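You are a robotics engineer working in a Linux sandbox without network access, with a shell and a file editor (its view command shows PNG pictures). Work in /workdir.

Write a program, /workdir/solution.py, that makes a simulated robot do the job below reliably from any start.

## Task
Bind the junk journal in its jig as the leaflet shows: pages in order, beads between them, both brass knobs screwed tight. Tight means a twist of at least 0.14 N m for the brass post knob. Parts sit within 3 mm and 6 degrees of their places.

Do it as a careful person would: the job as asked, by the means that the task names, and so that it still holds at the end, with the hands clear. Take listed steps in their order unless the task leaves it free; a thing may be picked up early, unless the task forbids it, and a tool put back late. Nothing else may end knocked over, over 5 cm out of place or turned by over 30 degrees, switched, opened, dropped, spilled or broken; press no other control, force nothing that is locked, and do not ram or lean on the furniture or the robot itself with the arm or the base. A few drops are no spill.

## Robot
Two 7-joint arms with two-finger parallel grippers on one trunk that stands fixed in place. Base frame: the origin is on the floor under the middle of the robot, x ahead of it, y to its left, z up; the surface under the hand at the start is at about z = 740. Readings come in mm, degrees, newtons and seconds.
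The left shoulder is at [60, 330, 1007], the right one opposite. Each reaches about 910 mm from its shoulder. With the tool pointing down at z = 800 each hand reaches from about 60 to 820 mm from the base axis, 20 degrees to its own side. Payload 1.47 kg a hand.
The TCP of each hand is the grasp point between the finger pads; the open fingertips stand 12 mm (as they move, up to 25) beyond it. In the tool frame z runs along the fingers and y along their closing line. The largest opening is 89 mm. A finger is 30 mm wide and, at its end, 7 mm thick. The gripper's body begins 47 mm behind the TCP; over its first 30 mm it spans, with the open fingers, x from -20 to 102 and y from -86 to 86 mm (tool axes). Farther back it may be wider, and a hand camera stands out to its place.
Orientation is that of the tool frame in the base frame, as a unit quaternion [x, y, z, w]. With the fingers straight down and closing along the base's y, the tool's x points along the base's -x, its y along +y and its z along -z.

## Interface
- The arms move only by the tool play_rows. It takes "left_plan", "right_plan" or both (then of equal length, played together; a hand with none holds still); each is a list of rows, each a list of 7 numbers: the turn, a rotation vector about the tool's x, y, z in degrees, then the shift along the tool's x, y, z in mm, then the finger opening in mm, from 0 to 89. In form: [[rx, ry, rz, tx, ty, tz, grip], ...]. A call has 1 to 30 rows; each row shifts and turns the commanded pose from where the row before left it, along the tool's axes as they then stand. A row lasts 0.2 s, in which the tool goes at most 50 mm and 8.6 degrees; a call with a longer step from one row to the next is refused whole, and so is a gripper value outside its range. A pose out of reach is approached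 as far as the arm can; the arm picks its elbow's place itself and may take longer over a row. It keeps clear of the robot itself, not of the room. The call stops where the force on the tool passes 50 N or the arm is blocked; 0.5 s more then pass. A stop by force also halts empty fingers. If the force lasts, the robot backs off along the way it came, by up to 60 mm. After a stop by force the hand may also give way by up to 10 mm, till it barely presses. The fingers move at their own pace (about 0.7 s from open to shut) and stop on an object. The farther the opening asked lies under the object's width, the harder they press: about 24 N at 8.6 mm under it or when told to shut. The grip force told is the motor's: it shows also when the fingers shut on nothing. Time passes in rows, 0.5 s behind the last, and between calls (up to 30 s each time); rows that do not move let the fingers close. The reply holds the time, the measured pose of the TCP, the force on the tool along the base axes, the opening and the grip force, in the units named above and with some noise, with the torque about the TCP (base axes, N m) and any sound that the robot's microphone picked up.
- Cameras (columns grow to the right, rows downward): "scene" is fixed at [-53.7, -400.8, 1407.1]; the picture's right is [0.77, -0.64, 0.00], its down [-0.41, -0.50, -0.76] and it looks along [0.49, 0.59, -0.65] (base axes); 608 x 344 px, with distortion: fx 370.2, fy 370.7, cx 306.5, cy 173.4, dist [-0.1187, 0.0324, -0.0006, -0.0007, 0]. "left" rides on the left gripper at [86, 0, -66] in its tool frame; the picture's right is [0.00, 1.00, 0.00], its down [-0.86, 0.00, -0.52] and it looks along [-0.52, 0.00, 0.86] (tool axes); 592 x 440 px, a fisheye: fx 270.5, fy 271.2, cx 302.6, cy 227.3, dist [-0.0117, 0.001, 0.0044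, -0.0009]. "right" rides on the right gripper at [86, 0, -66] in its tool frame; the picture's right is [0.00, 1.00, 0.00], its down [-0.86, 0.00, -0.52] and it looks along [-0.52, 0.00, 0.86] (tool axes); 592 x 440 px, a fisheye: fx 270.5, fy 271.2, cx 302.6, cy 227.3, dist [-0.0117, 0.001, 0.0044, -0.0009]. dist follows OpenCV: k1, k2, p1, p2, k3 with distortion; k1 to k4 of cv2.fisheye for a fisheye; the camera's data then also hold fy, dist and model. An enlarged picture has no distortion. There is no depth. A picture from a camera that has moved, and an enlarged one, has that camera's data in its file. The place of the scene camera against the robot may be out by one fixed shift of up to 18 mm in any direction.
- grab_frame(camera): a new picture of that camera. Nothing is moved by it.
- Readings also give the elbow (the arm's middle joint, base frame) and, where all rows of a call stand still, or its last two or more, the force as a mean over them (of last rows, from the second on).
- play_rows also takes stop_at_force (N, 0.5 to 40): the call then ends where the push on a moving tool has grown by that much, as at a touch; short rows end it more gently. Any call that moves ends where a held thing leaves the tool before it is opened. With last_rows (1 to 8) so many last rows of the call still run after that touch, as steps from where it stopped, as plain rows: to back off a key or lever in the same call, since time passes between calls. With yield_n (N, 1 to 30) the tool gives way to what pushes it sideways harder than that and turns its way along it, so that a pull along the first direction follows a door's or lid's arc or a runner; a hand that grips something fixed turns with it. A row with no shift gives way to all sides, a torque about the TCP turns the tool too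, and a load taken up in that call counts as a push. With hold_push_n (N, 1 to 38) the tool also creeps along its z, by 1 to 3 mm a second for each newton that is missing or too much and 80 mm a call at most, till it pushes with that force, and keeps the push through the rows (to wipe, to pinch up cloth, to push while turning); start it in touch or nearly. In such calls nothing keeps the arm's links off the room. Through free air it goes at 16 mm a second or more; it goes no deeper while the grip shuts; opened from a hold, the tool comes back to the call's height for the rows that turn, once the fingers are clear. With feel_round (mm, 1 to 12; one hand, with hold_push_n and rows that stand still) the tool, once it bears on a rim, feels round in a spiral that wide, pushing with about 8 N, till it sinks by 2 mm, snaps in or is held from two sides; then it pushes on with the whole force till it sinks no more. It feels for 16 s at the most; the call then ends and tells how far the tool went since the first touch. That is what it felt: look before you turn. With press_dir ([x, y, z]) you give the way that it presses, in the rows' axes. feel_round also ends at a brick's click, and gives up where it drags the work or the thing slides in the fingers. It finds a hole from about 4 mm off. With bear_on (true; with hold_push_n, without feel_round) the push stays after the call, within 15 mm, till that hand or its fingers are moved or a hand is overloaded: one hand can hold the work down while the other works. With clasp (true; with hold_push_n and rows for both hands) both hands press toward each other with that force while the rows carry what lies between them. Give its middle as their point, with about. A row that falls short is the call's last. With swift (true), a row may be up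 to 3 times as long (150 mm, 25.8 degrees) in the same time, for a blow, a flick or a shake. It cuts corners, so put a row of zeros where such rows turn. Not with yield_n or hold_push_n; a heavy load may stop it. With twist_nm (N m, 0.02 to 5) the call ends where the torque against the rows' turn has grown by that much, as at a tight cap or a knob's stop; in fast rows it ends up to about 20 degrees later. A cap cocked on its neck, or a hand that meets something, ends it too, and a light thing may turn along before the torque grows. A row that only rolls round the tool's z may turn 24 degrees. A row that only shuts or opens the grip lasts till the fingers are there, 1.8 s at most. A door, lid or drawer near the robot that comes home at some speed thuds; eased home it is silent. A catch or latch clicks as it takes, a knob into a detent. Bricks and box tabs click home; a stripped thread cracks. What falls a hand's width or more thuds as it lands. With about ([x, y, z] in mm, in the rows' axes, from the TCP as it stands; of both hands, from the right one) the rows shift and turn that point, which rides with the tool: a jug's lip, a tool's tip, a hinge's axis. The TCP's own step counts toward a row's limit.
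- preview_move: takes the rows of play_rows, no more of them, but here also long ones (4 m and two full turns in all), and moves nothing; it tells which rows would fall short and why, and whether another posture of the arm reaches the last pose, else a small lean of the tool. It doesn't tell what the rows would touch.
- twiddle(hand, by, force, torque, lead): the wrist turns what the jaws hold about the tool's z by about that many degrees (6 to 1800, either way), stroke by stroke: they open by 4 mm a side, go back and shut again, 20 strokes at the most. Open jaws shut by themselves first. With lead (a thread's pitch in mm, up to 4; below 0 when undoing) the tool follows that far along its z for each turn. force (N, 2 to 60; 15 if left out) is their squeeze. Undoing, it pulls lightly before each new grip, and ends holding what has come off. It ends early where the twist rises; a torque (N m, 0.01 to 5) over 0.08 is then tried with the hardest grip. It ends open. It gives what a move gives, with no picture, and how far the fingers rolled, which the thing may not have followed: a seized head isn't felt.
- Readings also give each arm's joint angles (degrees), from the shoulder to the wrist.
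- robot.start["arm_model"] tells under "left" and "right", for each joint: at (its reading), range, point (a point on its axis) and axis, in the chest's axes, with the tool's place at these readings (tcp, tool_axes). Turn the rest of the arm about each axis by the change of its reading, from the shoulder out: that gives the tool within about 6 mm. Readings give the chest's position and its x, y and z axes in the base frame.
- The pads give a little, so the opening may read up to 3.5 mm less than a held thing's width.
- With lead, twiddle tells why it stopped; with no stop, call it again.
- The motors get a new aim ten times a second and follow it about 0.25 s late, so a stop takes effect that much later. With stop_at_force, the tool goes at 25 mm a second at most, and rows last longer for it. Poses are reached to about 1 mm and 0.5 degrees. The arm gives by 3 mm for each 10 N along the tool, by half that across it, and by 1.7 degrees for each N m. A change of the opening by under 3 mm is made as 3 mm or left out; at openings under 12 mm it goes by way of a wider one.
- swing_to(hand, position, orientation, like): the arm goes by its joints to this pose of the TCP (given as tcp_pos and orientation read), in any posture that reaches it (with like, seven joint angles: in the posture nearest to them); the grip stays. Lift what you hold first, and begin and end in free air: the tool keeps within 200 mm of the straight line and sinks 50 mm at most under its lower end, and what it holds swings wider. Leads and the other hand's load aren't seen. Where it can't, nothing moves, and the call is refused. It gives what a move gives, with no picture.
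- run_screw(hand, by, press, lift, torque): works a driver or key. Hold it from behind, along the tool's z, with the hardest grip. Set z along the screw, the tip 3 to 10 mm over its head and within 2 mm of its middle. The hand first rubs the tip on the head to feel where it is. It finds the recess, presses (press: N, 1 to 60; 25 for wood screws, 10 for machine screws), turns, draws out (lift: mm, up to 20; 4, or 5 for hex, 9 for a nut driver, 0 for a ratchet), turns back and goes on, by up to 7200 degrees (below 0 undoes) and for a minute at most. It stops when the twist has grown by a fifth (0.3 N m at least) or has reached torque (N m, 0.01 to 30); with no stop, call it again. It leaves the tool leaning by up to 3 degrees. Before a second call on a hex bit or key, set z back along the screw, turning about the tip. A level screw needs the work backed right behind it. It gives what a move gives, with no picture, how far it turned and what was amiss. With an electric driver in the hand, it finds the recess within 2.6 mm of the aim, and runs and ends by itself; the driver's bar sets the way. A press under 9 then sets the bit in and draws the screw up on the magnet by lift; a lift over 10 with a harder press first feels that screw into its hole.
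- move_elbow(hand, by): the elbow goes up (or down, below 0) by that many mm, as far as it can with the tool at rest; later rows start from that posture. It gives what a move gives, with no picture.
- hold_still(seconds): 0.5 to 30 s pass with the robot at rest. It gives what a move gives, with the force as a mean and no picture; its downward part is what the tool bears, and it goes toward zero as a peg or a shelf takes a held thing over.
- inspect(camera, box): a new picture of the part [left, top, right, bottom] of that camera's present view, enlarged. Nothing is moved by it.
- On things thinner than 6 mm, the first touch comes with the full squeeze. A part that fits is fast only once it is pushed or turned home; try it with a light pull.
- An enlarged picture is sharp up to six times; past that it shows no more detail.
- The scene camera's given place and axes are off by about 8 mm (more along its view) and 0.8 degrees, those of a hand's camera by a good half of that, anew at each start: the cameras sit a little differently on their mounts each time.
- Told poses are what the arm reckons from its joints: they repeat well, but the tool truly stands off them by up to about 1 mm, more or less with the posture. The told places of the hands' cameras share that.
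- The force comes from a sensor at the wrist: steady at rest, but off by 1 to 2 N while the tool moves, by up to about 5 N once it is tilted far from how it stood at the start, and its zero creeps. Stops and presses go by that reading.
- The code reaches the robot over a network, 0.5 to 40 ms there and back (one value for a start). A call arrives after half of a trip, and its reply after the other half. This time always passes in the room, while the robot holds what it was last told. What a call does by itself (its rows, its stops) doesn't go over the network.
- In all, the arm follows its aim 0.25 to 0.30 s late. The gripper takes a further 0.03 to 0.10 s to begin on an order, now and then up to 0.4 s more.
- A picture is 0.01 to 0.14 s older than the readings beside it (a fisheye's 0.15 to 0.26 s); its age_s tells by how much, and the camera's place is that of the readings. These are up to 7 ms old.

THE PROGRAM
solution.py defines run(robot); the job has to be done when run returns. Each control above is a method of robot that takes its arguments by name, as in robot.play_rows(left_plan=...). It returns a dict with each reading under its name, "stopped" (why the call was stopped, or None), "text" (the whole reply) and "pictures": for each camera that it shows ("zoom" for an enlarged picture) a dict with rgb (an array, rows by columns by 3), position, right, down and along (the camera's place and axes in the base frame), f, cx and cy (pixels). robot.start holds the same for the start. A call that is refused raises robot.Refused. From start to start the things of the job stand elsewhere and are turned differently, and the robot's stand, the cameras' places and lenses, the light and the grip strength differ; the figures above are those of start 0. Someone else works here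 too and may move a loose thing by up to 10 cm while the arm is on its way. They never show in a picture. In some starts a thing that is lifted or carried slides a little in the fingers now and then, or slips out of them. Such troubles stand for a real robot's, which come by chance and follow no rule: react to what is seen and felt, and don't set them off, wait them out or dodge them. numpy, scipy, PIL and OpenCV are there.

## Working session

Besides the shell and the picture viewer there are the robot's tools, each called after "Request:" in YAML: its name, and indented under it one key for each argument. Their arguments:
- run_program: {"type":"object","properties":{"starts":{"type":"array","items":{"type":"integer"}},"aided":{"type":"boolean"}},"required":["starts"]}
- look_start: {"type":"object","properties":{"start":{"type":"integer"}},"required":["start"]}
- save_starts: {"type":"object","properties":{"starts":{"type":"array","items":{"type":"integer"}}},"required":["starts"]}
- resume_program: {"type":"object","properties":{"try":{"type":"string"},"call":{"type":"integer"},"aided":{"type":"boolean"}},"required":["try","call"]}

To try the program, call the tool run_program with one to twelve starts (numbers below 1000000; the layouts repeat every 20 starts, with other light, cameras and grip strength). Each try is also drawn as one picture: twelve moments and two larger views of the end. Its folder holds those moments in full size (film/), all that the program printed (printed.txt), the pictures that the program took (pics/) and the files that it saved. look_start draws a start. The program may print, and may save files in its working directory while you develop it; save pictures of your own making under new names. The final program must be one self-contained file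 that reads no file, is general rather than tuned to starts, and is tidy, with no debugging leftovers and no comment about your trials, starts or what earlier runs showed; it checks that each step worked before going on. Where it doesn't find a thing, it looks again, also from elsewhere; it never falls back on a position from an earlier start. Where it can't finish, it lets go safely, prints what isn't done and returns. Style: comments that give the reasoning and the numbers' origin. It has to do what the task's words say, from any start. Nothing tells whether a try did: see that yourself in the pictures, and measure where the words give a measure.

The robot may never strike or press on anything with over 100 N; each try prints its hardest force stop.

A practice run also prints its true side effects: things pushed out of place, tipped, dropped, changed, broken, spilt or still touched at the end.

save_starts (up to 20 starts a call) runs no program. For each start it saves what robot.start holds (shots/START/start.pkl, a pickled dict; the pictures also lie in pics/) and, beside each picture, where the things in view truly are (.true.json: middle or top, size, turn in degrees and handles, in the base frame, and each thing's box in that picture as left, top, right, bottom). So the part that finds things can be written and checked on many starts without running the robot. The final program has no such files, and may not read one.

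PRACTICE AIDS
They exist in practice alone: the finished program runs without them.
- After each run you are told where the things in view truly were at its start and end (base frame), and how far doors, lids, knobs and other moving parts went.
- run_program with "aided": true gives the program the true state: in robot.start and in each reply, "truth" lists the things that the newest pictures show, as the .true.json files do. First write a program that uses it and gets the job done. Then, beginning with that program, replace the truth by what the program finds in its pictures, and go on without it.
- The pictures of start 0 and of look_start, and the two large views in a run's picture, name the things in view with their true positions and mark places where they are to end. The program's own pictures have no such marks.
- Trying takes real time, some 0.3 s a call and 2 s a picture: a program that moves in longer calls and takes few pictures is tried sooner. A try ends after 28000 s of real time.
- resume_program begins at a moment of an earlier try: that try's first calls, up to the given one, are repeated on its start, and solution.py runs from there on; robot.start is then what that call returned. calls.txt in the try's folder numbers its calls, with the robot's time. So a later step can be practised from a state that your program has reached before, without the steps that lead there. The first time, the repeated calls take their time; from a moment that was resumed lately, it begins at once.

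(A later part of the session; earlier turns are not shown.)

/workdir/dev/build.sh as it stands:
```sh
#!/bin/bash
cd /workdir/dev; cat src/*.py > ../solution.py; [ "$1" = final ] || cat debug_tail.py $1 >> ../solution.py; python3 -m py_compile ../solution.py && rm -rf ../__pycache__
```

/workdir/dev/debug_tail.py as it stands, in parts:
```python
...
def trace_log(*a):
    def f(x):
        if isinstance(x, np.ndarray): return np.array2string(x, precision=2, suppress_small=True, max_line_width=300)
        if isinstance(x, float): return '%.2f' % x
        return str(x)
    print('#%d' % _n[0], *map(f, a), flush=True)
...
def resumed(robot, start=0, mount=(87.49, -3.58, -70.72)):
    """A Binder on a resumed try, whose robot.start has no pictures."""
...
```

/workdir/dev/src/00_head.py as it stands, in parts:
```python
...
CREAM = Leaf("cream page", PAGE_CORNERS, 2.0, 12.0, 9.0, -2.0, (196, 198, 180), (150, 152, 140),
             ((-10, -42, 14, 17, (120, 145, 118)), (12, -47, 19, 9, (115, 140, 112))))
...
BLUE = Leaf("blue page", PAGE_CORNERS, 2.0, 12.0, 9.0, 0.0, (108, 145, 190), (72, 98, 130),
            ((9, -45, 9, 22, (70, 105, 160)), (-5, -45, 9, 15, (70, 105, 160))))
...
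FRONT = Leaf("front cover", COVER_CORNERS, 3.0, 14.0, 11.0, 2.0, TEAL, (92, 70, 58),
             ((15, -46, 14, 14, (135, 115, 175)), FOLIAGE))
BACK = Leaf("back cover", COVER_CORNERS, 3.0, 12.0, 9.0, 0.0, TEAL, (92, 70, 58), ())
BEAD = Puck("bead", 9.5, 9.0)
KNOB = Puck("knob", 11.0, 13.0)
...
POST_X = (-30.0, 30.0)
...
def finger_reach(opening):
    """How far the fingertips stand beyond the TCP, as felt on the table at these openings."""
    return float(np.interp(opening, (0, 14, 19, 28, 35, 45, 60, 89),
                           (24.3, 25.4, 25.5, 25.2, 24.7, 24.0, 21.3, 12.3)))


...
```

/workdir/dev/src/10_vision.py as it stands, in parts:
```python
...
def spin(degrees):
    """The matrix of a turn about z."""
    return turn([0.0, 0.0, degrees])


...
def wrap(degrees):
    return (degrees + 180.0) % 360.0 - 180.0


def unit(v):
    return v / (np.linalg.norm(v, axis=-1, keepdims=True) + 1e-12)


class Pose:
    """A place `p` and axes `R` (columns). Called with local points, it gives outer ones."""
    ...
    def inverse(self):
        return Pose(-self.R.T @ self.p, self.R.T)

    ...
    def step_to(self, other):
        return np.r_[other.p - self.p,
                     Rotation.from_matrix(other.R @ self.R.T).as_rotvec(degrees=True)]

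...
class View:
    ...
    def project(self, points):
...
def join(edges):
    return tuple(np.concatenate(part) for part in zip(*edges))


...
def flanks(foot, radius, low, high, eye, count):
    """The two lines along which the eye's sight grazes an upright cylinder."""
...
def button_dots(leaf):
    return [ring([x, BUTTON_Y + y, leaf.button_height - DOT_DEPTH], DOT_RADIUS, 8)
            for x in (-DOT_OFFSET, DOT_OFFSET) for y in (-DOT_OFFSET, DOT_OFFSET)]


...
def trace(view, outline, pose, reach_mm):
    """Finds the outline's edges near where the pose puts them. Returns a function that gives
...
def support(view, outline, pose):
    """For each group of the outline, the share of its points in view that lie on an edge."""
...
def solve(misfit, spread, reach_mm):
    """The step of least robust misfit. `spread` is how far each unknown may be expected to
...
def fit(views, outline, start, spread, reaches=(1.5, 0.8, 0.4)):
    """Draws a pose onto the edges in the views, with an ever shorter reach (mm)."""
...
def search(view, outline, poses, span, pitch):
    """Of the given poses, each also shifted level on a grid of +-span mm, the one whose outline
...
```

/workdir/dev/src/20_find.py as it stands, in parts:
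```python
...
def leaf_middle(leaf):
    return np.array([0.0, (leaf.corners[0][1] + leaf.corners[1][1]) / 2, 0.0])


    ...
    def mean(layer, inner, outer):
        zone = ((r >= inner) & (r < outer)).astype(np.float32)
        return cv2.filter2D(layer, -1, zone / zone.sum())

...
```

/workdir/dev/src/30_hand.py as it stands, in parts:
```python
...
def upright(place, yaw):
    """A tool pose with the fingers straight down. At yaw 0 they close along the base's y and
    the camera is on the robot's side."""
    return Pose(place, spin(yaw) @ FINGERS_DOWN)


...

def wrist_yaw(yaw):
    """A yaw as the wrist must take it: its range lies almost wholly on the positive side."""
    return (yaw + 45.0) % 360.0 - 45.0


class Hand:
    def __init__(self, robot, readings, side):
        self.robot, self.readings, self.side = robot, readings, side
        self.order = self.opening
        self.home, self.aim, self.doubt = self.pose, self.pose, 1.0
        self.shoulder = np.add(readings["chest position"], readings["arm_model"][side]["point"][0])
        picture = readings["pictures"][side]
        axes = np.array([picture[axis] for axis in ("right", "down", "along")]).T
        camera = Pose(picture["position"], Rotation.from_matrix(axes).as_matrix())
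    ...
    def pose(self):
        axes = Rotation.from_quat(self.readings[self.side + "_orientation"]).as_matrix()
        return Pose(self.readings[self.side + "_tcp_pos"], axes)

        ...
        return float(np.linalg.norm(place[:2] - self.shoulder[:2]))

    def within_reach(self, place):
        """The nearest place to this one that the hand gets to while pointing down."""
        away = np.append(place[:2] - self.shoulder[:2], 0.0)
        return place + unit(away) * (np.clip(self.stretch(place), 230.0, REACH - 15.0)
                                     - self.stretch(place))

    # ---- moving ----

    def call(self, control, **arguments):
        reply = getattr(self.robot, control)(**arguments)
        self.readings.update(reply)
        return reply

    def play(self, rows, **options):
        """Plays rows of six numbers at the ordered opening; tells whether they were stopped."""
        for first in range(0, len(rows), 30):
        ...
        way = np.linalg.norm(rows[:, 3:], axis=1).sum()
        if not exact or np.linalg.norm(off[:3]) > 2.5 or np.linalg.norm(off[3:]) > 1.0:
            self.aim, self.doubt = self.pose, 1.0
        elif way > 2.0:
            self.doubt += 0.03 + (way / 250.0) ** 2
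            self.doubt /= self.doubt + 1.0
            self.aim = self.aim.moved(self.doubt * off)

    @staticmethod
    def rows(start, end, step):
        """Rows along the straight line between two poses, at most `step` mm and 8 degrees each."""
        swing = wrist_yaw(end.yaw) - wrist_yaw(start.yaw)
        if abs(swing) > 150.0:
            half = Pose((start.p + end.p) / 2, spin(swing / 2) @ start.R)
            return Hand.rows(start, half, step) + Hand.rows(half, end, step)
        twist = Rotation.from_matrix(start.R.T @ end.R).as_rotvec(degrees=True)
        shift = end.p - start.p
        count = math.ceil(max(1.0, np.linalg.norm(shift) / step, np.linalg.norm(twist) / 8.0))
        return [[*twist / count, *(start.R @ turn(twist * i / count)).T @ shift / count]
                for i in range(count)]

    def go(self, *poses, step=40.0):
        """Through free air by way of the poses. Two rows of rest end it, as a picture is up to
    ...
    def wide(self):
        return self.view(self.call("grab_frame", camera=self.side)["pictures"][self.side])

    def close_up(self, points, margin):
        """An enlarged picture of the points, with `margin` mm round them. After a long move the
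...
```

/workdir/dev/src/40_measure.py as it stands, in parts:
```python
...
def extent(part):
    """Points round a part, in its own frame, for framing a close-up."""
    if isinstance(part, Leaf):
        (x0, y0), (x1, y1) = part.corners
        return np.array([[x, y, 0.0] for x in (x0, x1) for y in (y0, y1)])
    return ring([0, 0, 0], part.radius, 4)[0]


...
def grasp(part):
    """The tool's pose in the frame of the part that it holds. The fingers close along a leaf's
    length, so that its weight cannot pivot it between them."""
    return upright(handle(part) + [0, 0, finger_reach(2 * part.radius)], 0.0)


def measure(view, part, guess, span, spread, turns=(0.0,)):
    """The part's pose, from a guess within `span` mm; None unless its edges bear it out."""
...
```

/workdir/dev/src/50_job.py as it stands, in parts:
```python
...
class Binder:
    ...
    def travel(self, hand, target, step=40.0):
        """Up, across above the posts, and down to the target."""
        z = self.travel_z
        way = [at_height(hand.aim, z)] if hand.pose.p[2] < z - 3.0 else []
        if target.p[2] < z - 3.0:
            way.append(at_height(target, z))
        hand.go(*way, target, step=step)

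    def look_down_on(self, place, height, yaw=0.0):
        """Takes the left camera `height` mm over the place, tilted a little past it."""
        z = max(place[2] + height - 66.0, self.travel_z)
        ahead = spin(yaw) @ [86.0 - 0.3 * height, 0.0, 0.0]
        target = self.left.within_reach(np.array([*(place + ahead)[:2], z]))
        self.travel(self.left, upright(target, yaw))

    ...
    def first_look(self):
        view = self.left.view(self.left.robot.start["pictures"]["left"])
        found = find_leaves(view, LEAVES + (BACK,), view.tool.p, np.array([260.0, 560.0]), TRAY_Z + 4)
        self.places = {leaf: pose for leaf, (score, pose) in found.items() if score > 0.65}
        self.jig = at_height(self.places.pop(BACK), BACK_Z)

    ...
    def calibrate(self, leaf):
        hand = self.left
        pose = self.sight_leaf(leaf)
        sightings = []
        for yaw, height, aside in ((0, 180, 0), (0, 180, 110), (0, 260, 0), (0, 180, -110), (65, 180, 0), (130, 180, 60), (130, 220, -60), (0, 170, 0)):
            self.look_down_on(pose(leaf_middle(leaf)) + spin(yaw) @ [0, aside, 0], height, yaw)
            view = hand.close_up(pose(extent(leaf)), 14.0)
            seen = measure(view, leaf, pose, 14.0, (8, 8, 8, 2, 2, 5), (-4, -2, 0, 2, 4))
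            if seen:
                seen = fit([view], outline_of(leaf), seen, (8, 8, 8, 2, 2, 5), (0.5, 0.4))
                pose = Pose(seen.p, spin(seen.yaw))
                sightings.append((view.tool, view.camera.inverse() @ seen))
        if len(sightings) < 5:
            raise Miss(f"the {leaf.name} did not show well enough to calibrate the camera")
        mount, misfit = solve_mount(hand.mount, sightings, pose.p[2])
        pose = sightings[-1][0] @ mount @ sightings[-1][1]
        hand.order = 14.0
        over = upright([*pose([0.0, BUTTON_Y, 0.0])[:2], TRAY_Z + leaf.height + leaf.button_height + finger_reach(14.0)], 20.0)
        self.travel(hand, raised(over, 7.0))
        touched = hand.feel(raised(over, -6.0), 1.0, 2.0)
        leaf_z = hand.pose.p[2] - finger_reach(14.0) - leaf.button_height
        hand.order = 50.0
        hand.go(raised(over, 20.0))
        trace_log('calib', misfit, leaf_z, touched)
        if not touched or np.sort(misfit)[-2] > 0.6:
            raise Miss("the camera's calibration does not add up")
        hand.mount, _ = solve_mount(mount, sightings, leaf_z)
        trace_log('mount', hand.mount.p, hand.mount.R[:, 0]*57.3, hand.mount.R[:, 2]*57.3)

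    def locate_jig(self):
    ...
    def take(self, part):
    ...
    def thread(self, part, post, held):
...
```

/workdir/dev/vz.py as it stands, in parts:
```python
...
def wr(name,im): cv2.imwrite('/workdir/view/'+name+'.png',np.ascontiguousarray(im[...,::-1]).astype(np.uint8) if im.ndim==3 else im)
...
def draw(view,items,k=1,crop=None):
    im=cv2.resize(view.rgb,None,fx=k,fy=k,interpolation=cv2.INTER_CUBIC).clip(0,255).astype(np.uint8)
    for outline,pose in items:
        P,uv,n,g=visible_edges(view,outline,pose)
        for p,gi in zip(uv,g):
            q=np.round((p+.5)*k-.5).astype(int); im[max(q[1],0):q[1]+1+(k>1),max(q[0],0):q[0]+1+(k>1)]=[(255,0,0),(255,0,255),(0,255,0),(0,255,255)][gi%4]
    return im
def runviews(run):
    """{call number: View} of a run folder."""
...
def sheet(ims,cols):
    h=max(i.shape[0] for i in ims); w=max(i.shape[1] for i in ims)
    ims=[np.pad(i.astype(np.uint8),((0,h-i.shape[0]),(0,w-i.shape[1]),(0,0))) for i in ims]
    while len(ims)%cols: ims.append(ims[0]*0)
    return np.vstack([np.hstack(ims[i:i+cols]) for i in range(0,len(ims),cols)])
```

Request:
run_program:
  starts: [0]

```text
start 0: the program ran to its end; ended at 27 s after 11 calls; force stops 0; side effects: none; picture: runs/022_start0/film.png
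truly, at the start (base frame, mm): spacer bead middle [272.0, 62.0, 750.0], turned -90.0 degrees; spacer bead middle [275.0, 23.0, 750.0], turned 11.0 degrees; cream journal page middle [428.0, 418.0, 751.0], turned -90.0 degrees; spacer bead middle [271.0, -42.0, 750.0], turned -90.0 degrees; spacer bead middle [271.0, -94.0, 750.0], turned -90.0 degrees; pink journal page middle [301.0, 568.0, 751.0], turned -90.0 degrees; spacer bead middle [284.0, -161.0, 750.0], turned 76.0 degrees; spacer bead middle [324.0, 61.0, 750.0], turned -90.0 degrees; blue journal page middle [429.0, 568.0, 751.0], turned -90.0 degrees; spacer bead middle [340.0, 3.0, 750.0], turned 151.0 degrees; spacer bead middle [323.0, -43.0, 750.0], turned -90.0 degrees; brown journal page middle [300.0, 418.0, 751.0], turned -90.0 degrees; spacer bead middle [323.0, -95.0, 750.0], turned -90.0 degrees; spacer bead middle [322.0, -147.0, 750.0], turned -90.0 degrees; front cover middle [436.0, 6.0, 753.0], turned -90.0 degrees; brass post knob middle [406.0, -119.0, 752.0], turned 90.0 degrees
truly, at the end (base frame, mm): spacer bead middle [272.0, 62.0, 750.0], turned -90.0 degrees; spacer bead middle [275.0, 23.0, 750.0], turned 11.0 degrees; cream journal page middle [428.0, 418.0, 751.0], turned -90.0 degrees; spacer bead middle [271.0, -42.0, 750.0], turned -90.0 degrees; spacer bead middle [271.0, -94.0, 750.0], turned -90.0 degrees; pink journal page middle [301.0, 568.0, 751.0], turned -90.0 degrees; spacer bead middle [284.0, -161.0, 750.0], turned 76.0 degrees; spacer bead middle [324.0, 61.0, 750.0], turned -90.0 degrees; blue journal page middle [429.0, 568.0, 751.0], turned -90.0 degrees; spacer bead middle [340.0, 3.0, 750.0], turned 151.0 degrees; spacer bead middle [323.0, -43.0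, 750.0], turned -90.0 degrees; brown journal page middle [300.0, 418.0, 751.0], turned -90.0 degrees; spacer bead middle [323.0, -95.0, 750.0], turned -90.0 degrees; spacer bead middle [322.0, -147.0, 750.0], turned -90.0 degrees; front cover middle [436.0, 6.0, 753.0], turned -90.0 degrees; brass post knob middle [406.0, -119.0, 752.0], turned 90.0 degrees
1]
left_grip_width: 88.8
left_grasp_force: 0.0
left_joint angles: [89.4, -91.3, -60.8, 95.3, -88.5, 119.1, -175.5]
left_elbow: [102.9, 623.9, 1025.9]
left hand out of reach, approached as far as the arm can: row 5 (row 5: joint 7 at its end (1 is at the shoulder); short by 29.0 mm and 0.0 degrees)
right_tcp_pos: [429.8, -173.8, 1029.3]
right_orientation: [0.001, 1.0, -0.001, 0.0]
right_force: [-0.2, -0.1, 0.1]
right_wrist_torque: [0.02, -0.03, 0.0]
right_grip_width: 88.8
right_grasp_force: 0.1
right_joint angles: [82.2, -25.1, -49.7, 121.4, -19.5, 76.3, -139.8]
right_elbow: [87.0, -428.1, 1287.0]
left joints allow a turn about the tool's z of: [0.0, -350.0]
chest position: [0.1, -0.1, 1007.1]
chest axes: [[1.0, 0.0001, 0.0], [-0.0001, 1.0, 0.0], [0.0, 0.0, 1.0]]
(586, 420, 775) [587.1 420.5 874.5] 0.2 0.0 [112.3, -94.6, -70.0, 103.3, -90.0, 110.6, -145.1] [30.0, -320.0] [216.9, 582.9, 1001.2] None
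(300, 300, 775) [300.1 299.9 875.6] 0.2 0.1 [82.5, -97.0, -61.2, 160.3, -64.9, 106.1, -115.3] [60.0, -360.0] [67.0, 627.0, 995.9] None
(610, 300, 785) [610.1 299.5 884.3] 0.1 0.4 [124.9, -83.2, -77.6, 98.7, -81.0, 101.0, -134.5] [40.0, -340.0] [268.0, 538.0, 1052.9] None
(240, 100, 775) [238.7 101.6 874.7] -0.2 0.2 [129.0, -81.0, -65.9, 153.4, -64.6, 92.4, -75.4] [110.0, -350.0] [276.9, 522.1, 1073.9] None
(240, -290, 775) [ 240.1 -289.8  874.4] -0.2 0.3 [94.6, 43.7, -31.2, 75.3, 23.1, 67.3, -118.6] [60.0, -310.0] [68.0, 94.0, 1188.1] None
(470, -200, 775) [ 305.7 -263.9  874.9] 0.0 0.2 [108.8, 69.2, -81.1, 72.8, 67.7, 88.1, -142.0] [30.0, -310.0] [20.0, 51.1, 1103.9] None
t: 27.1
left_tcp_pos: [305.7, -263.9, 874.9]
left_orientation: [0.0, 1.0, -0.001, -0.001]
left_force: [0.2, -0.3, 0.5]
left_wrist_torque: [0.05, 0.03, -0.01]
left_grip_width: 88.8
left_grasp_force: 0.1
left_joint angles: [108.8, 69.2, -81.1, 72.8, 67.7, 88.1, -142.0]
left_elbow: [20.0, 51.1, 1103.9]
left hand out of reach, approached as far as the arm can: row 3 (row 3: the arm would meet the other arm; short by 35.0 mm and 0.0 degrees)
right_tcp_pos: [429.8, -173.8, 1029.4]
right_orientation: [0.001, 1.0, -0.001, 0.0]
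right_force: [0.1, -0.3, 0.4]
right_wrist_torque: [0.05, 0.01, 0.0]
right_grip_width: 88.8
right_grasp_force: 0.1
right_joint angles: [82.2, -25.0, -49.7, 121.4, -19.5, 76.3, -139.9]
right_elbow: [87.0, -428.1, 1287.0]
left joints allow a turn about the tool's z of: [30.0, -310.0]
chest position: [0.1, -0.1, 1007.1]
chest axes: [[1.0, 0.0, 0.0], [0.0, 1.0, 0.0], [0.0, 0.0, 1.0]]
```

```bash
cd /workdir; grep -v "^right\|^chest\|^left_\(f\|w\|g\|e\)" runs/022_start0/printed.txt | cut -c1-420
```

```text
('at', [66.65, -15.99, -36.23, 114.75, -9.54, 78.45, -146.59])
('range', [[-175.0, 175.0], [-116.0, 118.0], [-175.0, 175.0], [-3.0, 181.0], [-175.0, 175.0], [-95.0, 178.0], [-175.0, 175.0]])
('point', [[60.0, 330.0, 0.0], [60.0, 330.0, 0.0], [28.0, 404.1, 281.7], [72.6, 379.0, 293.3], [372.6, 196.5, 299.5], [372.6, 196.5, 299.5], [436.0, 154.6, 202.5]])
('axis', [[0.0, 0.0, -1.0], [0.9181, 0.3964, 0.0], [0.1092, -0.2529, -0.9613], [0.5153, 0.8414, -0.1628], [-0.8177, 0.5396, 0.2006], [0.5507, 0.8347, -0.0005], [0.0006, 0.0002, 1.0]])
('slides', [False, False, False, False, False, False, False])
('tcp', [435.9, 154.6, 52.7])
('tool_axes', [[-1.0, 0.0001, 0.0006], [0.0001, 1.0, -0.0002], [-0.0006, -0.0002, -1.0]])
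(300, 560, 775) [299.8 560.3 874.5] -0.0 0.0 [36.2, -67.8, -70.2, 146.6, -61.7, 81.8, -175.4] [0.0, -360.0] [-123.9, 526.0, 1133.9] None
(300, 640, 775) [301.1 638.9 875.6] 0.2 0.0 [58.7, -115.6, -59.0, 133.1, -89.9, 129.4, -175.2] [0.0, -350.0] [-45.0, 589.1, 904.9] None
(450, 620, 775) [450.2 620.3 874.5] 0.2 0.2 [78.0, -95.1, -70.2, 114.3, -86.4, 110.2, -167.8] [0.0, -340.0] [46.8, 627.0, 999.1] None
(586, 620, 775) [586.1 619.1 875.6] -0.2 0.1 [102.8, -89.3, -73.5, 85.9, -90.5, 106.5, -171.4] [0.0, -350.0] [173.9, 603.9, 1026.1] None
(461, 681, 864) [482.2 670.2 948.2] -0.2 0.1 [89.4, -91.3, -60.8, 95.3, -88.5, 119.1, -175.5] [0.0, -350.0] [102.9, 623.9, 1025.9] None
t: 10.2
left_tcp_pos: [482.2, 670.2, 948.2]
left_orientation: [0.002, 1.0, 0.0, 0.001]
left_joint angles: [89.4, -91.3, -60.8, 95.3, -88.5, 119.1, -175.5]
left hand out of reach, approached as far as the arm can: row 5 (row 5: joint 7 at its end (1 is at the shoulder); short by 29.0 mm and 0.0 degrees)
left joints allow a turn about the tool's z of: [0.0, -350.0]
(586, 420, 775) [587.1 420.5 874.5] 0.2 0.0 [112.3, -94.6, -70.0, 103.3, -90.0, 110.6, -145.1] [30.0, -320.0] [216.9, 582.9, 1001.2] None
(300, 300, 775) [300.1 299.9 875.6] 0.2 0.1 [82.5, -97.0, -61.2, 160.3, -64.9, 106.1, -115.3] [60.0, -360.0] [67.0, 627.0, 995.9] None
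(610, 300, 785) [610.1 299.5 884.3] 0.1 0.4 [124.9, -83.2, -77.6, 98.7, -81.0, 101.0, -134.5] [40.0, -340.0] [268.0, 538.0, 1052.9] None
(240, 100, 775) [238.7 101.6 874.7] -0.2 0.2 [129.0, -81.0, -65.9, 153.4, -64.6, 92.4, -75.4] [110.0, -350.0] [276.9, 522.1, 1073.9] None
(240, -290, 775) [ 240.1 -289.8  874.4] -0.2 0.3 [94.6, 43.7, -31.2, 75.3, 23.1, 67.3, -118.6] [60.0, -310.0] [68.0, 94.0, 1188.1] None
(470, -200, 775) [ 305.7 -263.9  874.9] 0.0 0.2 [108.8, 69.2, -81.1, 72.8, 67.7, 88.1, -142.0] [30.0, -310.0] [20.0, 51.1, 1103.9] None
t: 27.1
left_tcp_pos: [305.7, -263.9, 874.9]
left_orientation: [0.0, 1.0, -0.001, -0.001]
left_joint angles: [108.8, 69.2, -81.1, 72.8, 67.7, 88.1, -142.0]
left hand out of reach, approached as far as the arm can: row 3 (row 3: the arm would meet the other arm; short by 35.0 mm and 0.0 degrees)
left joints allow a turn about the tool's z of: [30.0, -310.0]
```

```bash
cd /workdir/dev; python3 - <<'EOF'
p='src/30_hand.py'; s=open(p).read()
old=s[s.index('def wrist_yaw'):s.index('class Hand')]
s=s.replace(old,'')
old=s[s.index('    @staticmethod\n    def rows'):s.index('        twist = Rotation.from_matrix(start.R.T @ end.R)')]
new='''    def rows(self, start, end, step):
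        """Rows along the straight line between two poses, at most `step` mm and 8 degrees each.
        They turn the way round that the wrist allows."""
        swing = self.unwound(end.p, end.yaw) - self.unwound(start.p, start.yaw)
        if abs(swing) > 150.0:
            half = Pose((start.p + end.p) / 2, spin(swing / 2) @ start.R)
            return self.rows(start, half, step) + self.rows(half, end, step)
'''
s=s.replace(old,new)
s=s.replace('''    # ---- moving ----
''','''    def mid_yaw(self, place):
        """The yaw in the middle of the wrist's range: the camera faces away from the shoulder.
        The elbow stands outward, which turns the forearm inward by about 12 degrees."""
        away = place - self.shoulder
        return math.degrees(math.atan2(away[1], away[0])) + np.sign(self.shoulder[1]) * 168.0

    def unwound(self, place, yaw):
        return self.mid_yaw(place) + wrap(yaw - self.mid_yaw(place))

    def easy_yaw(self, place, yaw):
        """The nearest yaw that keeps the wrist 25 degrees off its stops."""
        return self.mid_yaw(place) + float(np.clip(wrap(yaw - self.mid_yaw(place)), -150.0, 150.0))

    # ---- moving ----
''')
open(p,'w').write(s)
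p='src/50_job.py'; s=open(p).read()
s=s.replace('''        ahead = spin(yaw) @ [86.0''','''        yaw = self.left.easy_yaw(place, yaw)
        ahead = spin(yaw) @ [86.0''')
s=s.replace("((0, 180, 0), (0, 180, 110), (0, 260, 0), (0, 180, -110), (65, 180, 0), (130, 180, 60), (130, 220, -60), (0, 170, 0))","((90, 180, 0), (90, 180, 110), (90, 260, 0), (90, 180, -110), (150, 180, 0), (210, 200, 60), (270, 180, -100), (270, 180, 100))")
s=s.replace("finger_reach(14.0)], 20.0)","finger_reach(14.0)], 270.0)")
open(p,'w').write(s)
p='src/40_measure.py'; s=open(p).read()
s=s.replace("finger_reach(2 * part.radius)], 0.0)","finger_reach(2 * part.radius)], 270.0 if isinstance(part, Leaf) else 20.0)")
open(p,'w').write(s)
EOF
cat > x_a.py <<'EOF'

def run(robot):
    b = Binder(robot); h = b.left
    b.first_look(); b.calibrate(BLUE); b.locate_jig()
    h.order = 89.0
    jig = b.jig
    top = jig([-30, 0, 65])
    for dx, dy, dz in ((20, 0, 50), (20, -70, 50), (20, -137, 40), (20, 70, 50), (20, 137, 40), (90, 0, 50), (-60, 0, 50), (60, 0, 110)):
        h.go(upright(top + spin(20) @ [dx, dy, dz], 20))
        h.close_up([top, top - [0, 0, 12]], 6.0)
        h.close_up([jig([30, 0, 65]), jig([30, 0, 53])], 6.0)
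        h.close_up([jig([0, -92, 9])], 16.0)
    b.spot = {puck: b.places[FRONT](leaf_middle(FRONT)) + [-70, -60, 0] for puck in (BEAD, KNOB)}
    for post in (0, 1): b.thread(BEAD, post, b.take(BEAD))
    h.go(b.jig @ Pose([0, 0, 65 + 14]) @ grasp(CREAM))
    trace_log('posts', h.readings['left_joint angles'], h.readings['left_elbow'])
    tops = b.jig([[-30, 0, 65], [30, 0, 65]])
    h.close_up(tops, 12); h.wide()
    held = b.take(CREAM)
    for gap in (12, 3, 1):
        b.travel(h, b.jig @ Pose([0, 0, 65 + 2 + gap]) @ held.inverse()) if gap == 12 else h.go(b.jig @ Pose([0, 0, 65 + 2 + gap]) @ held.inverse())
        v = h.close_up((h.pose @ held)(extent(CREAM)), 5)
        seen = measure(v, CREAM, h.pose @ held, 4.0, (3, 3, 2, 2, 2, 3))
        trace_log(gap, seen and (h.pose @ held).step_to(seen), h.readings['left_joint angles'], h.readings['left_elbow'])
        if seen: held = h.pose.inverse() @ seen
        h.close_up(tops, 8); h.close_up(tops[0], 5)
EOF
./build.sh x_a.py
```

```text
(no output)
```

Request:
run_program:
  starts: [0]

```text
start 0: the program crashed; ended at 146 s after 109 calls; force stops 0; side effects: jj bead0 is still touched; picture: runs/023_start0/film.png
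truly, at the start (base frame, mm): spacer bead middle [272.0, 62.0, 750.0], turned -90.0 degrees; spacer bead middle [275.0, 23.0, 750.0], turned 11.0 degrees; cream journal page middle [428.0, 418.0, 751.0], turned -90.0 degrees; spacer bead middle [271.0, -42.0, 750.0], turned -90.0 degrees; spacer bead middle [271.0, -94.0, 750.0], turned -90.0 degrees; pink journal page middle [301.0, 568.0, 751.0], turned -90.0 degrees; spacer bead middle [284.0, -161.0, 750.0], turned 76.0 degrees; spacer bead middle [324.0, 61.0, 750.0], turned -90.0 degrees; blue journal page middle [429.0, 568.0, 751.0], turned -90.0 degrees; spacer bead middle [340.0, 3.0, 750.0], turned 151.0 degrees; spacer bead middle [323.0, -43.0, 750.0], turned -90.0 degrees; brown journal page middle [300.0, 418.0, 751.0], turned -90.0 degrees; spacer bead middle [323.0, -95.0, 750.0], turned -90.0 degrees; spacer bead middle [322.0, -147.0, 750.0], turned -90.0 degrees; front cover middle [436.0, 6.0, 753.0], turned -90.0 degrees; brass post knob middle [406.0, -119.0, 752.0], turned 90.0 degrees
truly, at the end (base frame, mm): spacer bead middle [396.0, 272.0, 817.0], turned -93.0 degrees; spacer bead middle [275.0, 23.0, 750.0], turned 11.0 degrees; cream journal page middle [428.0, 418.0, 751.0], turned -90.0 degrees; spacer bead middle [271.0, -42.0, 750.0], turned -90.0 degrees; spacer bead middle [271.0, -94.0, 750.0], turned -90.0 degrees; pink journal page middle [301.0, 568.0, 751.0], turned -90.0 degrees; spacer bead middle [284.0, -161.0, 750.0], turned 76.0 degrees; spacer bead middle [324.0, 61.0, 750.0], turned -90.0 degrees; blue journal page middle [429.0, 568.0, 751.0], turned -90.0 degrees; spacer bead middle [340.0, 3.0, 750.0], turned 151.0 degrees; spacer bead middle [323.0,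 -43.0, 750.0], turned -90.0 degrees; brown journal page middle [300.0, 418.0, 751.0], turned -90.0 degrees; spacer bead middle [323.0, -95.0, 750.0], turned -90.0 degrees; spacer bead middle [322.0, -147.0, 750.0], turned -90.0 degrees; front cover middle [436.0, 6.0, 753.0], turned -90.0 degrees; brass post knob middle [406.0, -119.0, 752.0], turned 90.0 degrees
#3 sight blue page 0.90 [425.8 620.9 748. ] -0.00
#31 calib [0.16 0.24 0.3  0.09 0.06 0.16 0.06 0.48] 747.80 True
#31 mount [ 87.5   -3.43 -70.84] [-0.24 57.3   0.03] [-29.9   -0.15  48.88]
#37 jig 0.92 [424.55 271.86 758.  ] [424.64 271.94 758.  ] -0.34
#95 pucks [(0.65, 269, -95), (0.62, 269, -43), (0.6, 320, -95), (0.55, 282, -162), (0.55, 321, -44), (0.54, 320, -147), (0.5, 338, 1), (0.49, 273, 20), (0.39, 270, 59), (0.31, 322, 59)]
#98 take bead [270.8  59.9 755. ] [271.07  61.62 755.01] -0.00
#101 grip False [ 0.53 -0.12  0.69] 17.60 [0.2, 0.4, 0.9]
#104 held [ 0.48  0.04 18.11] [ 0.02 -0.22  0.12] [ 0.   -0.09 -0.  ] jig [0.3  0.07 0.  ] 0.00
#107 settled False [0.05 0.02 0.19] 0.34
#108 entered False [-0.42  0.42 -0.71] [0.0, 0.0, 0.2]
#109 slid True [ 0.38  0.02 49.99] [0.7, 0.0, 0.3]
#109 seated True [ 0.38  0.02 53.99] [0.7, 0.0, 0.3]
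Traceback (most recent call last):
  File "solution.py", line 1072, in run
    for post in (0, 1): b.thread(BEAD, post, b.take(BEAD))
                        ~~~~~~~~^^^^^^^^^^^^^^^^^^^^^^^^^^
  File "solution.py", line 996, in thread
    raise Miss(f"the {part.name} did not slide down to its seat")
<run_path>.Miss: the bead did not slide down to its seat
```

```bash
cd /workdir/dev; tail -3 ../runs/023_start0/reckon.txt; cat > x_a.py <<'EOF'

def run(robot):
    b = resumed(robot); h = b.left
    h.order = 10.0
    R = h.pose.R; p0 = h.pose.p
    r = h.call('play_rows', left_plan=[[0, 0, 0, 0, 0, 4.0, 10]] * 6, stop_at_force=10.0)
    print(r['stopped'], h.pose.p - p0, h.readings['left_force']); h.aim = h.pose
    for dx in (0.0, 1.0, -1.0):
        h.go(Pose(p0 + [dx * 0.5, 0, 1], R)); h.go(Pose(p0 + [dx, 0, 0], R))
        print('---', dx)
        for i in range(14):
            h.play([[0, 0, 0, 0, 0, 1.0]] + [[0] * 6] * 2)
            trace_log(h.pose.p - p0, h.readings['left_force'], h.opening)
            if h.readings['left_force'][2] > 15: break
EOF
./build.sh x_a.py
```

```text
106 4.2 0.42 -0.04 -0.07 -0.51 -0.00 -0.08 -0.23
107 3.8 0.31 0.06 0.03 0.19 -0.02 0.03 0.34
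108 7.0 0.25 -0.44 0.43 -0.71 -0.00 -0.09 0.34
```

Request:
resume_program:
  try: "023_start0"
  call: 108

```text
start 0: the program ran to its end; ended at 201 s after 49 calls; force stops 0; side effects: jj bead0 is still touched; picture: runs/024_start0/film.png
truly, at the start (base frame, mm): spacer bead middle [272.0, 62.0, 750.0], turned -90.0 degrees; spacer bead middle [275.0, 23.0, 750.0], turned 11.0 degrees; cream journal page middle [428.0, 418.0, 751.0], turned -90.0 degrees; spacer bead middle [271.0, -42.0, 750.0], turned -90.0 degrees; spacer bead middle [271.0, -94.0, 750.0], turned -90.0 degrees; pink journal page middle [301.0, 568.0, 751.0], turned -90.0 degrees; spacer bead middle [284.0, -161.0, 750.0], turned 76.0 degrees; spacer bead middle [324.0, 61.0, 750.0], turned -90.0 degrees; blue journal page middle [429.0, 568.0, 751.0], turned -90.0 degrees; spacer bead middle [340.0, 3.0, 750.0], turned 151.0 degrees; spacer bead middle [323.0, -43.0, 750.0], turned -90.0 degrees; brown journal page middle [300.0, 418.0, 751.0], turned -90.0 degrees; spacer bead middle [323.0, -95.0, 750.0], turned -90.0 degrees; spacer bead middle [322.0, -147.0, 750.0], turned -90.0 degrees; front cover middle [436.0, 6.0, 753.0], turned -90.0 degrees; brass post knob middle [406.0, -119.0, 752.0], turned 90.0 degrees
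truly, at the end (base frame, mm): spacer bead middle [394.0, 273.0, 808.0], turned -93.0 degrees; spacer bead middle [275.0, 23.0, 750.0], turned 11.0 degrees; cream journal page middle [428.0, 418.0, 751.0], turned -90.0 degrees; spacer bead middle [271.0, -42.0, 750.0], turned -90.0 degrees; spacer bead middle [271.0, -94.0, 750.0], turned -90.0 degrees; pink journal page middle [301.0, 568.0, 751.0], turned -90.0 degrees; spacer bead middle [284.0, -161.0, 750.0], turned 76.0 degrees; spacer bead middle [324.0, 61.0, 750.0], turned -90.0 degrees; blue journal page middle [429.0, 568.0, 751.0], turned -90.0 degrees; spacer bead middle [340.0, 3.0, 750.0], turned 151.0 degrees; spacer bead middle [323.0, -43.0, 750.0], turned -90.0 degrees; brown journal page middle [300.0, 418.0, 751.0], turned -90.0 degrees; spacer bead middle [323.0, -95.0, 750.0], turned -90.0 degrees; spacer bead middle [322.0, -147.0, 750.0], turned -90.0 degrees; front cover middle [436.0, 6.0, 753.0], turned -90.0 degrees; brass post knob middle [406.0, -119.0, 752.0], turned 90.0 degrees
stopped in row 3 (left hand): the force on the tool changed by as much as was asked; the commanded pose now lies on the row's line, as far along as the tool got [ 1.2 -0.5 -5. ] [0.7, 0.0, 0.3]
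--- 0.0
#4 [-0.4  0.6 -1.6] [-0.2, -0.3, 0.7] 17.60
#5 [-0.2  0.5 -2.8] [0.1, -0.3, 0.4] 17.60
#6 [-0.4  0.5 -3.5] [-0.1, 0.0, 0.5] 17.60
#7 [-0.3  0.7 -4.7] [-0.2, -0.6, 0.7] 17.60
#8 [ 0.   0.7 -5. ] [0.2, -0.1, 2.2] 17.60
#9 [ 0.   0.7 -5. ] [-0.4, -0.1, 3.5] 17.60
#10 [ 0.1  0.6 -5. ] [-1.0, 0.0, 5.9] 17.60
#11 [ 0.5  0.4 -5. ] [-2.4, 0.5, 8.1] 17.60
#12 [-0.6 -0.6 -9.5] [0.1, -0.2, 0.6] 17.60
#13 [ -0.3   0.4 -10.4] [-0.3, 0.1, 0.5] 17.60
#14 [ -0.3   0.2 -11.6] [-0.1, -0.1, 0.3] 17.60
#15 [ -0.5   0.4 -12.6] [-0.1, 0.1, 0.1] 17.60
#16 [ -0.4   0.4 -13.7] [0.0, -0.2, 0.4] 17.60
#17 [ -0.3   0.2 -14.7] [0.3, -0.4, 0.3] 17.60
--- 1.0
#20 [ 1.5  0.5 -0.7] [0.2, 0.0, 0.5] 17.60
#21 [ 1.6  0.4 -1.6] [0.4, -0.2, 0.5] 17.60
#22 [ 1.4  0.3 -3. ] [0.2, -0.4, 0.6] 17.60
#23 [ 1.5  0.4 -3.9] [0.3, -0.1, 0.5] 17.60
#24 [ 1.4  0.6 -4.7] [0.5, -0.2, 0.2] 17.60
#25 [ 1.4  0.2 -5.7] [0.5, -0.3, 0.3] 17.60
#26 [ 1.4  0.5 -6.9] [0.2, -0.4, 0.7] 17.60
#27 [ 1.5  0.4 -7.9] [0.3, -0.4, 0.1] 17.60
#28 [ 1.1  0.5 -8.7] [0.2, -0.3, 0.2] 17.60
#29 [ 1.2  0.3 -9.8] [0.4, -0.2, 0.6] 17.60
#30 [  1.2   0.4 -11.1] [0.1, -0.2, 0.5] 17.60
#31 [  1.3   0.4 -11.9] [0.2, -0.1, 0.5] 17.60
#32 [  1.1   0.5 -13. ] [-0.2, 0.4, 0.5] 17.60
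#33 [  1.1   0.3 -14.2] [-0.3, 0.0, 0.4] 17.60
--- -1.0
#36 [-0.9  0.1 -0.9] [0.2, 0.4, 0.5] 17.60
#37 [-1.   0.2 -2. ] [0.2, 0.0, 0.7] 17.60
#38 [-1.4  0.2 -3. ] [0.4, 0.0, 0.8] 17.60
#39 [-1.   0.1 -4.2] [0.0, 0.1, 0.3] 17.60
#40 [-1.1  0.1 -4.9] [0.1, -0.4, 0.4] 17.60
#41 [-0.9 -0.1 -6. ] [0.3, -0.6, 0.4] 17.60
#42 [-1.1  0.3 -7.2] [0.2, -0.4, 0.4] 17.60
#43 [-1.1  0.  -8.1] [0.6, 0.2, 0.4] 17.60
#44 [-1.   0.  -9.2] [0.5, 0.2, 0.4] 17.60
#45 [ -1.    0.2 -10.4] [0.3, -0.2, 0.4] 17.60
#46 [ -1.1   0.3 -11.3] [0.3, -0.3, 0.6] 17.60
#47 [ -1.1   0.1 -12.5] [0.3, -0.4, 0.6] 17.60
#48 [ -1.1  -0.1 -13.3] [0.3, -0.5, 0.6] 17.60
#49 [ -1.    0.1 -14.3] [0.8, 0.0, 0.6] 17.60
```

```bash
cd /workdir/dev; python3 - <<'EOF'
from vz import *
V=runviews('23'); N=[n for n in sorted(V) if 38<n<94]; print(len(N))
jig=Pose([424.64,271.94,758],spin(-.34))
def tri(rays,show=True):
    A=sum(np.eye(3)-np.outer(d,d) for c,d in rays); b=sum((np.eye(3)-np.outer(d,d))@c for c,d in rays); p=np.linalg.solve(A,b)
    r=np.array([c+d*(p[2]-c[2])/d[2]-p for c,d in rays]); print('  =>',p,r.std(0))
    if show:
        for (c,d),q in zip(rays,r): print('     ',d,q)
def tip_outline(eye,h,r=2.42,bare=12):
    k=np.array([1,1,r/h]); centre=np.array([0,0,-h])
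    sight=unit((eye-centre)*k); side=unit(np.cross(sight,[0,0,1.])); up=np.cross(side,sight)
    a=np.linspace(.05,np.pi-.05,24)[:,None]
    dome=(centre+r*(np.cos(a)*side+np.sin(a)*up)/k, unit((np.cos(a)*up-np.sin(a)*side)/k))
    return [flanks(np.zeros(3),r,-bare,-h,eye,16),dome]
for h in (2.42,1.8,1.4,1.0):
  print('h',h)
  for k in range(2):
    rays=[];rs=[]
    for n in N[k::3]:
        v=V[n]; ol=partial(tip_outline,h=h)
        p=fit([v],ol,search(v,ol,[Pose(jig([POST_X[k],0,64.7]))],3,.3),(3,3,0,0,0,0),(.8,.5,.3))
        rays.append((v.camera.p,unit(p.p-v.camera.p))); rs.append(np.sqrt(np.mean(trace(v,ol,p,.3)(p)**2)))
    tri(rays,h==1.4); print('   rms',np.array(rs)*100)
rays=[]
for n in N[2::3]:
    v=V[n]; ol=lambda eye:[join(button_dots(BACK))]
    p=fit([v],ol,search(v,ol,[jig],2.0,.2),(3,3,0,0,0,0),(.5,.4,.3)); t=p([0,-92,7.8]) if support(v,ol,p)[0]>.6 else None
    if t is not None: rays.append((v.camera.p,unit(t-v.camera.p)))
tri(rays)
EOF
```

```text
24
h 2.42
  => [394.84 271.88 822.9 ] [0.11 0.21 0.  ]
   rms [15.06 12.9  12.38 10.48 11.86 14.46 15.12  8.01]
  => [455.36 272.13 822.34] [0.32 0.32 0.  ]
   rms [10.8  12.15 16.14  3.02 15.89  7.33  9.36  6.93]
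h 1.8
  => [394.8  271.88 822.71] [0.11 0.19 0.  ]
   rms [14.85 10.19  8.84  9.04 10.28 16.28 13.03  7.37]
  => [455.36 272.1  822.07] [0.35 0.37 0.  ]
   rms [ 8.72  9.48 16.56  2.26 17.44  6.33  6.17  6.43]
h 1.4
  => [394.79 271.87 822.52] [0.12 0.17 0.  ]
      [ 0.45  0.19 -0.87] [-0.16  0.33  0.  ]
      [ 0.25  0.59 -0.77] [0.03 0.09 0.  ]
      [ 0.08  0.81 -0.58] [ 0.19 -0.15  0.  ]
      [ 0.56 -0.26 -0.78] [-0.11 -0.1   0.  ]
      [ 0.59 -0.55 -0.6 ] [-0.02 -0.29  0.  ]
      [-0.03  0.02 -1.  ] [0.01 0.09 0.  ]
      [ 0.72  0.28 -0.64] [-0.1  -0.08  0.  ]
      [ 0.13  0.07 -0.99] [ 0.16 -0.04  0.  ]
   rms [14.79  9.19  6.64  8.48  7.92 15.21 11.26  6.94]
  => [455.28 272.04 822.05] [0.52 0.39 0.  ]
      [ 0.7   0.15 -0.7 ] [-0.47 -0.01  0.  ]
      [ 0.54  0.51 -0.67] [-0.07  0.12  0.  ]
      [ 0.37  0.75 -0.54] [-0.1  -0.68  0.  ]
      [ 0.76 -0.2  -0.62] [1.35 0.66 0.  ]
      [ 0.75 -0.45 -0.49] [-0.24 -0.57  0.  ]
      [ 0.42  0.02 -0.91] [-0.18 -0.05  0.  ]
      [ 0.83  0.22 -0.51] [0. 0. 0.]
      [ 0.42  0.06 -0.9 ] [-0.   -0.14  0.  ]
   rms [ 7.27  8.19 16.06  2.63 17.98  5.66  4.99  6.24]
h 1.0
  => [394.77 271.86 822.29] [0.13 0.16 0.  ]
   rms [ 9.37  8.21  5.4   6.97  5.49 13.42 10.54  6.63]
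  => [455.23 272.02 821.9 ] [0.6 0.4 0. ]
   rms [ 6.07  6.91 18.08  2.26 18.16  5.06  4.36  6.39]
  => [424.55 179.82 765.52] [0.22 0.18 0.  ]
      [ 0.43 -0.31 -0.85] [-0.43  0.24  0.  ]
      [ 0.36  0.   -0.93] [ 0.12 -0.02  0.  ]
      [ 0.25  0.34 -0.91] [0.26 0.14 0.  ]
      [ 0.47 -0.53 -0.71] [-0.26  0.11  0.  ]
      [ 0.48 -0.66 -0.58] [-0.01 -0.35  0.  ]
      [ 0.13 -0.45 -0.89] [0.07 0.06 0.  ]
      [ 0.67 -0.16 -0.72] [-0.01  0.08  0.  ]
      [ 0.21 -0.31 -0.93] [ 0.23 -0.22  0.  ]
```

```bash
cd /workdir/dev; python3 - <<'EOF'
from vz import *
V=runviews('23'); N=[n for n in sorted(V) if 38<n<94]
jig=Pose([424.9,271.94,758],spin(-.0))
def tip_outline(eye,h,r=2.42,bare=12):
    k=np.array([1,1,r/h]); centre=np.array([0,0,-h])
    sight=unit((eye-centre)*k); side=unit(np.cross(sight,[0,0,1.])); up=np.cross(side,sight)
    a=np.linspace(.05,np.pi-.05,24)[:,None]
    dome=(centre+r*(np.cos(a)*side+np.sin(a)*up)/k, unit((np.cos(a)*up-np.sin(a)*side)/k))
    return [flanks(np.zeros(3),r,-bare,-h,eye,16),dome]
for h in (1.2,1.0,.7,.4):
  for r in (2.35,2.42,2.5):
    rs=[]
    for k in range(2):
      for n in N[k::3]:
        v=V[n]; ol=partial(tip_outline,h=h,r=r)
        p=fit([v],ol,search(v,ol,[Pose(jig([POST_X[k],0,64.4]))],1,.2),(3,3,0,0,0,0),(.5,.3))
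        rs.append(np.sqrt(np.mean(trace(v,ol,p,.3)(p)**2)))
    print(h,r,np.round(np.array(rs)*100).astype(int),np.mean(rs)*100)
ims=[]
for k in range(2):
  for n in N[k::3]:
    v=V[n]; ol=partial(tip_outline,h=1.0)
    p=fit([v],ol,search(v,ol,[Pose(jig([POST_X[k],0,64.4]))],3,.3),(3,3,0,0,0,0),(.8,.5,.3))
    im=draw(v,[(ol,p)],3); u=(v.project(p([[0,0,-3]]))[0]*3).astype(int); ims.append(im[max(0,u[1]-170):u[1]+170,max(0,u[0]-170):u[0]+170])
wr('a',sheet(ims,4))
EOF
```

```text
1.2 2.35 [11 11 14 15 14 12 12 12 13 15 14  2 11 11 10  8] 11.658292152416633
1.2 2.42 [14  9  6  9  7 16 11  7  7  8 15  2 18  6  5  6] 9.200946219957798
1.2 2.5 [ 4  3  3  3  6  4  8  5  3  3 13  3 11  4  5 10] 5.541447732242836
1.0 2.35 [12 10 12 14 13 13 12 12 12 14 15  3 12 11  9  8] 11.387313466554073
1.0 2.42 [14  9  6  8  6 15 11  7  7  7 13  3 17  5  5  6] 8.700524200990415
1.0 2.5 [ 4  2  3  4  4  4  8  5  3  3 13  3 11  5  6 10] 5.382875270968528
0.7 2.35 [11 10 11 14 11 13 12 12 11 12 16  3 16 10  9  8] 11.2035879871218
0.7 2.42 [10  8  5  7  5 13 11  6  6  7 14  2 19  5  5  6] 8.157387712805761
0.7 2.5 [ 4  2  4  5  5  3  8  5  2  2 14  2  9  6  7 11] 5.657679817427269
0.4 2.35 [11 11 10 12 11 13 12 11 11 12 20  2 14 10  8  8] 11.118139372216534
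0.4 2.42 [10  8  5  7  6 12 11  6  5  6 12  3 18  5  5  6] 7.825076193891311
0.4 2.5 [ 4  2  5  3  5  3  7  5  3  2 15  3  8  6  8 11] 5.602784047959734
```

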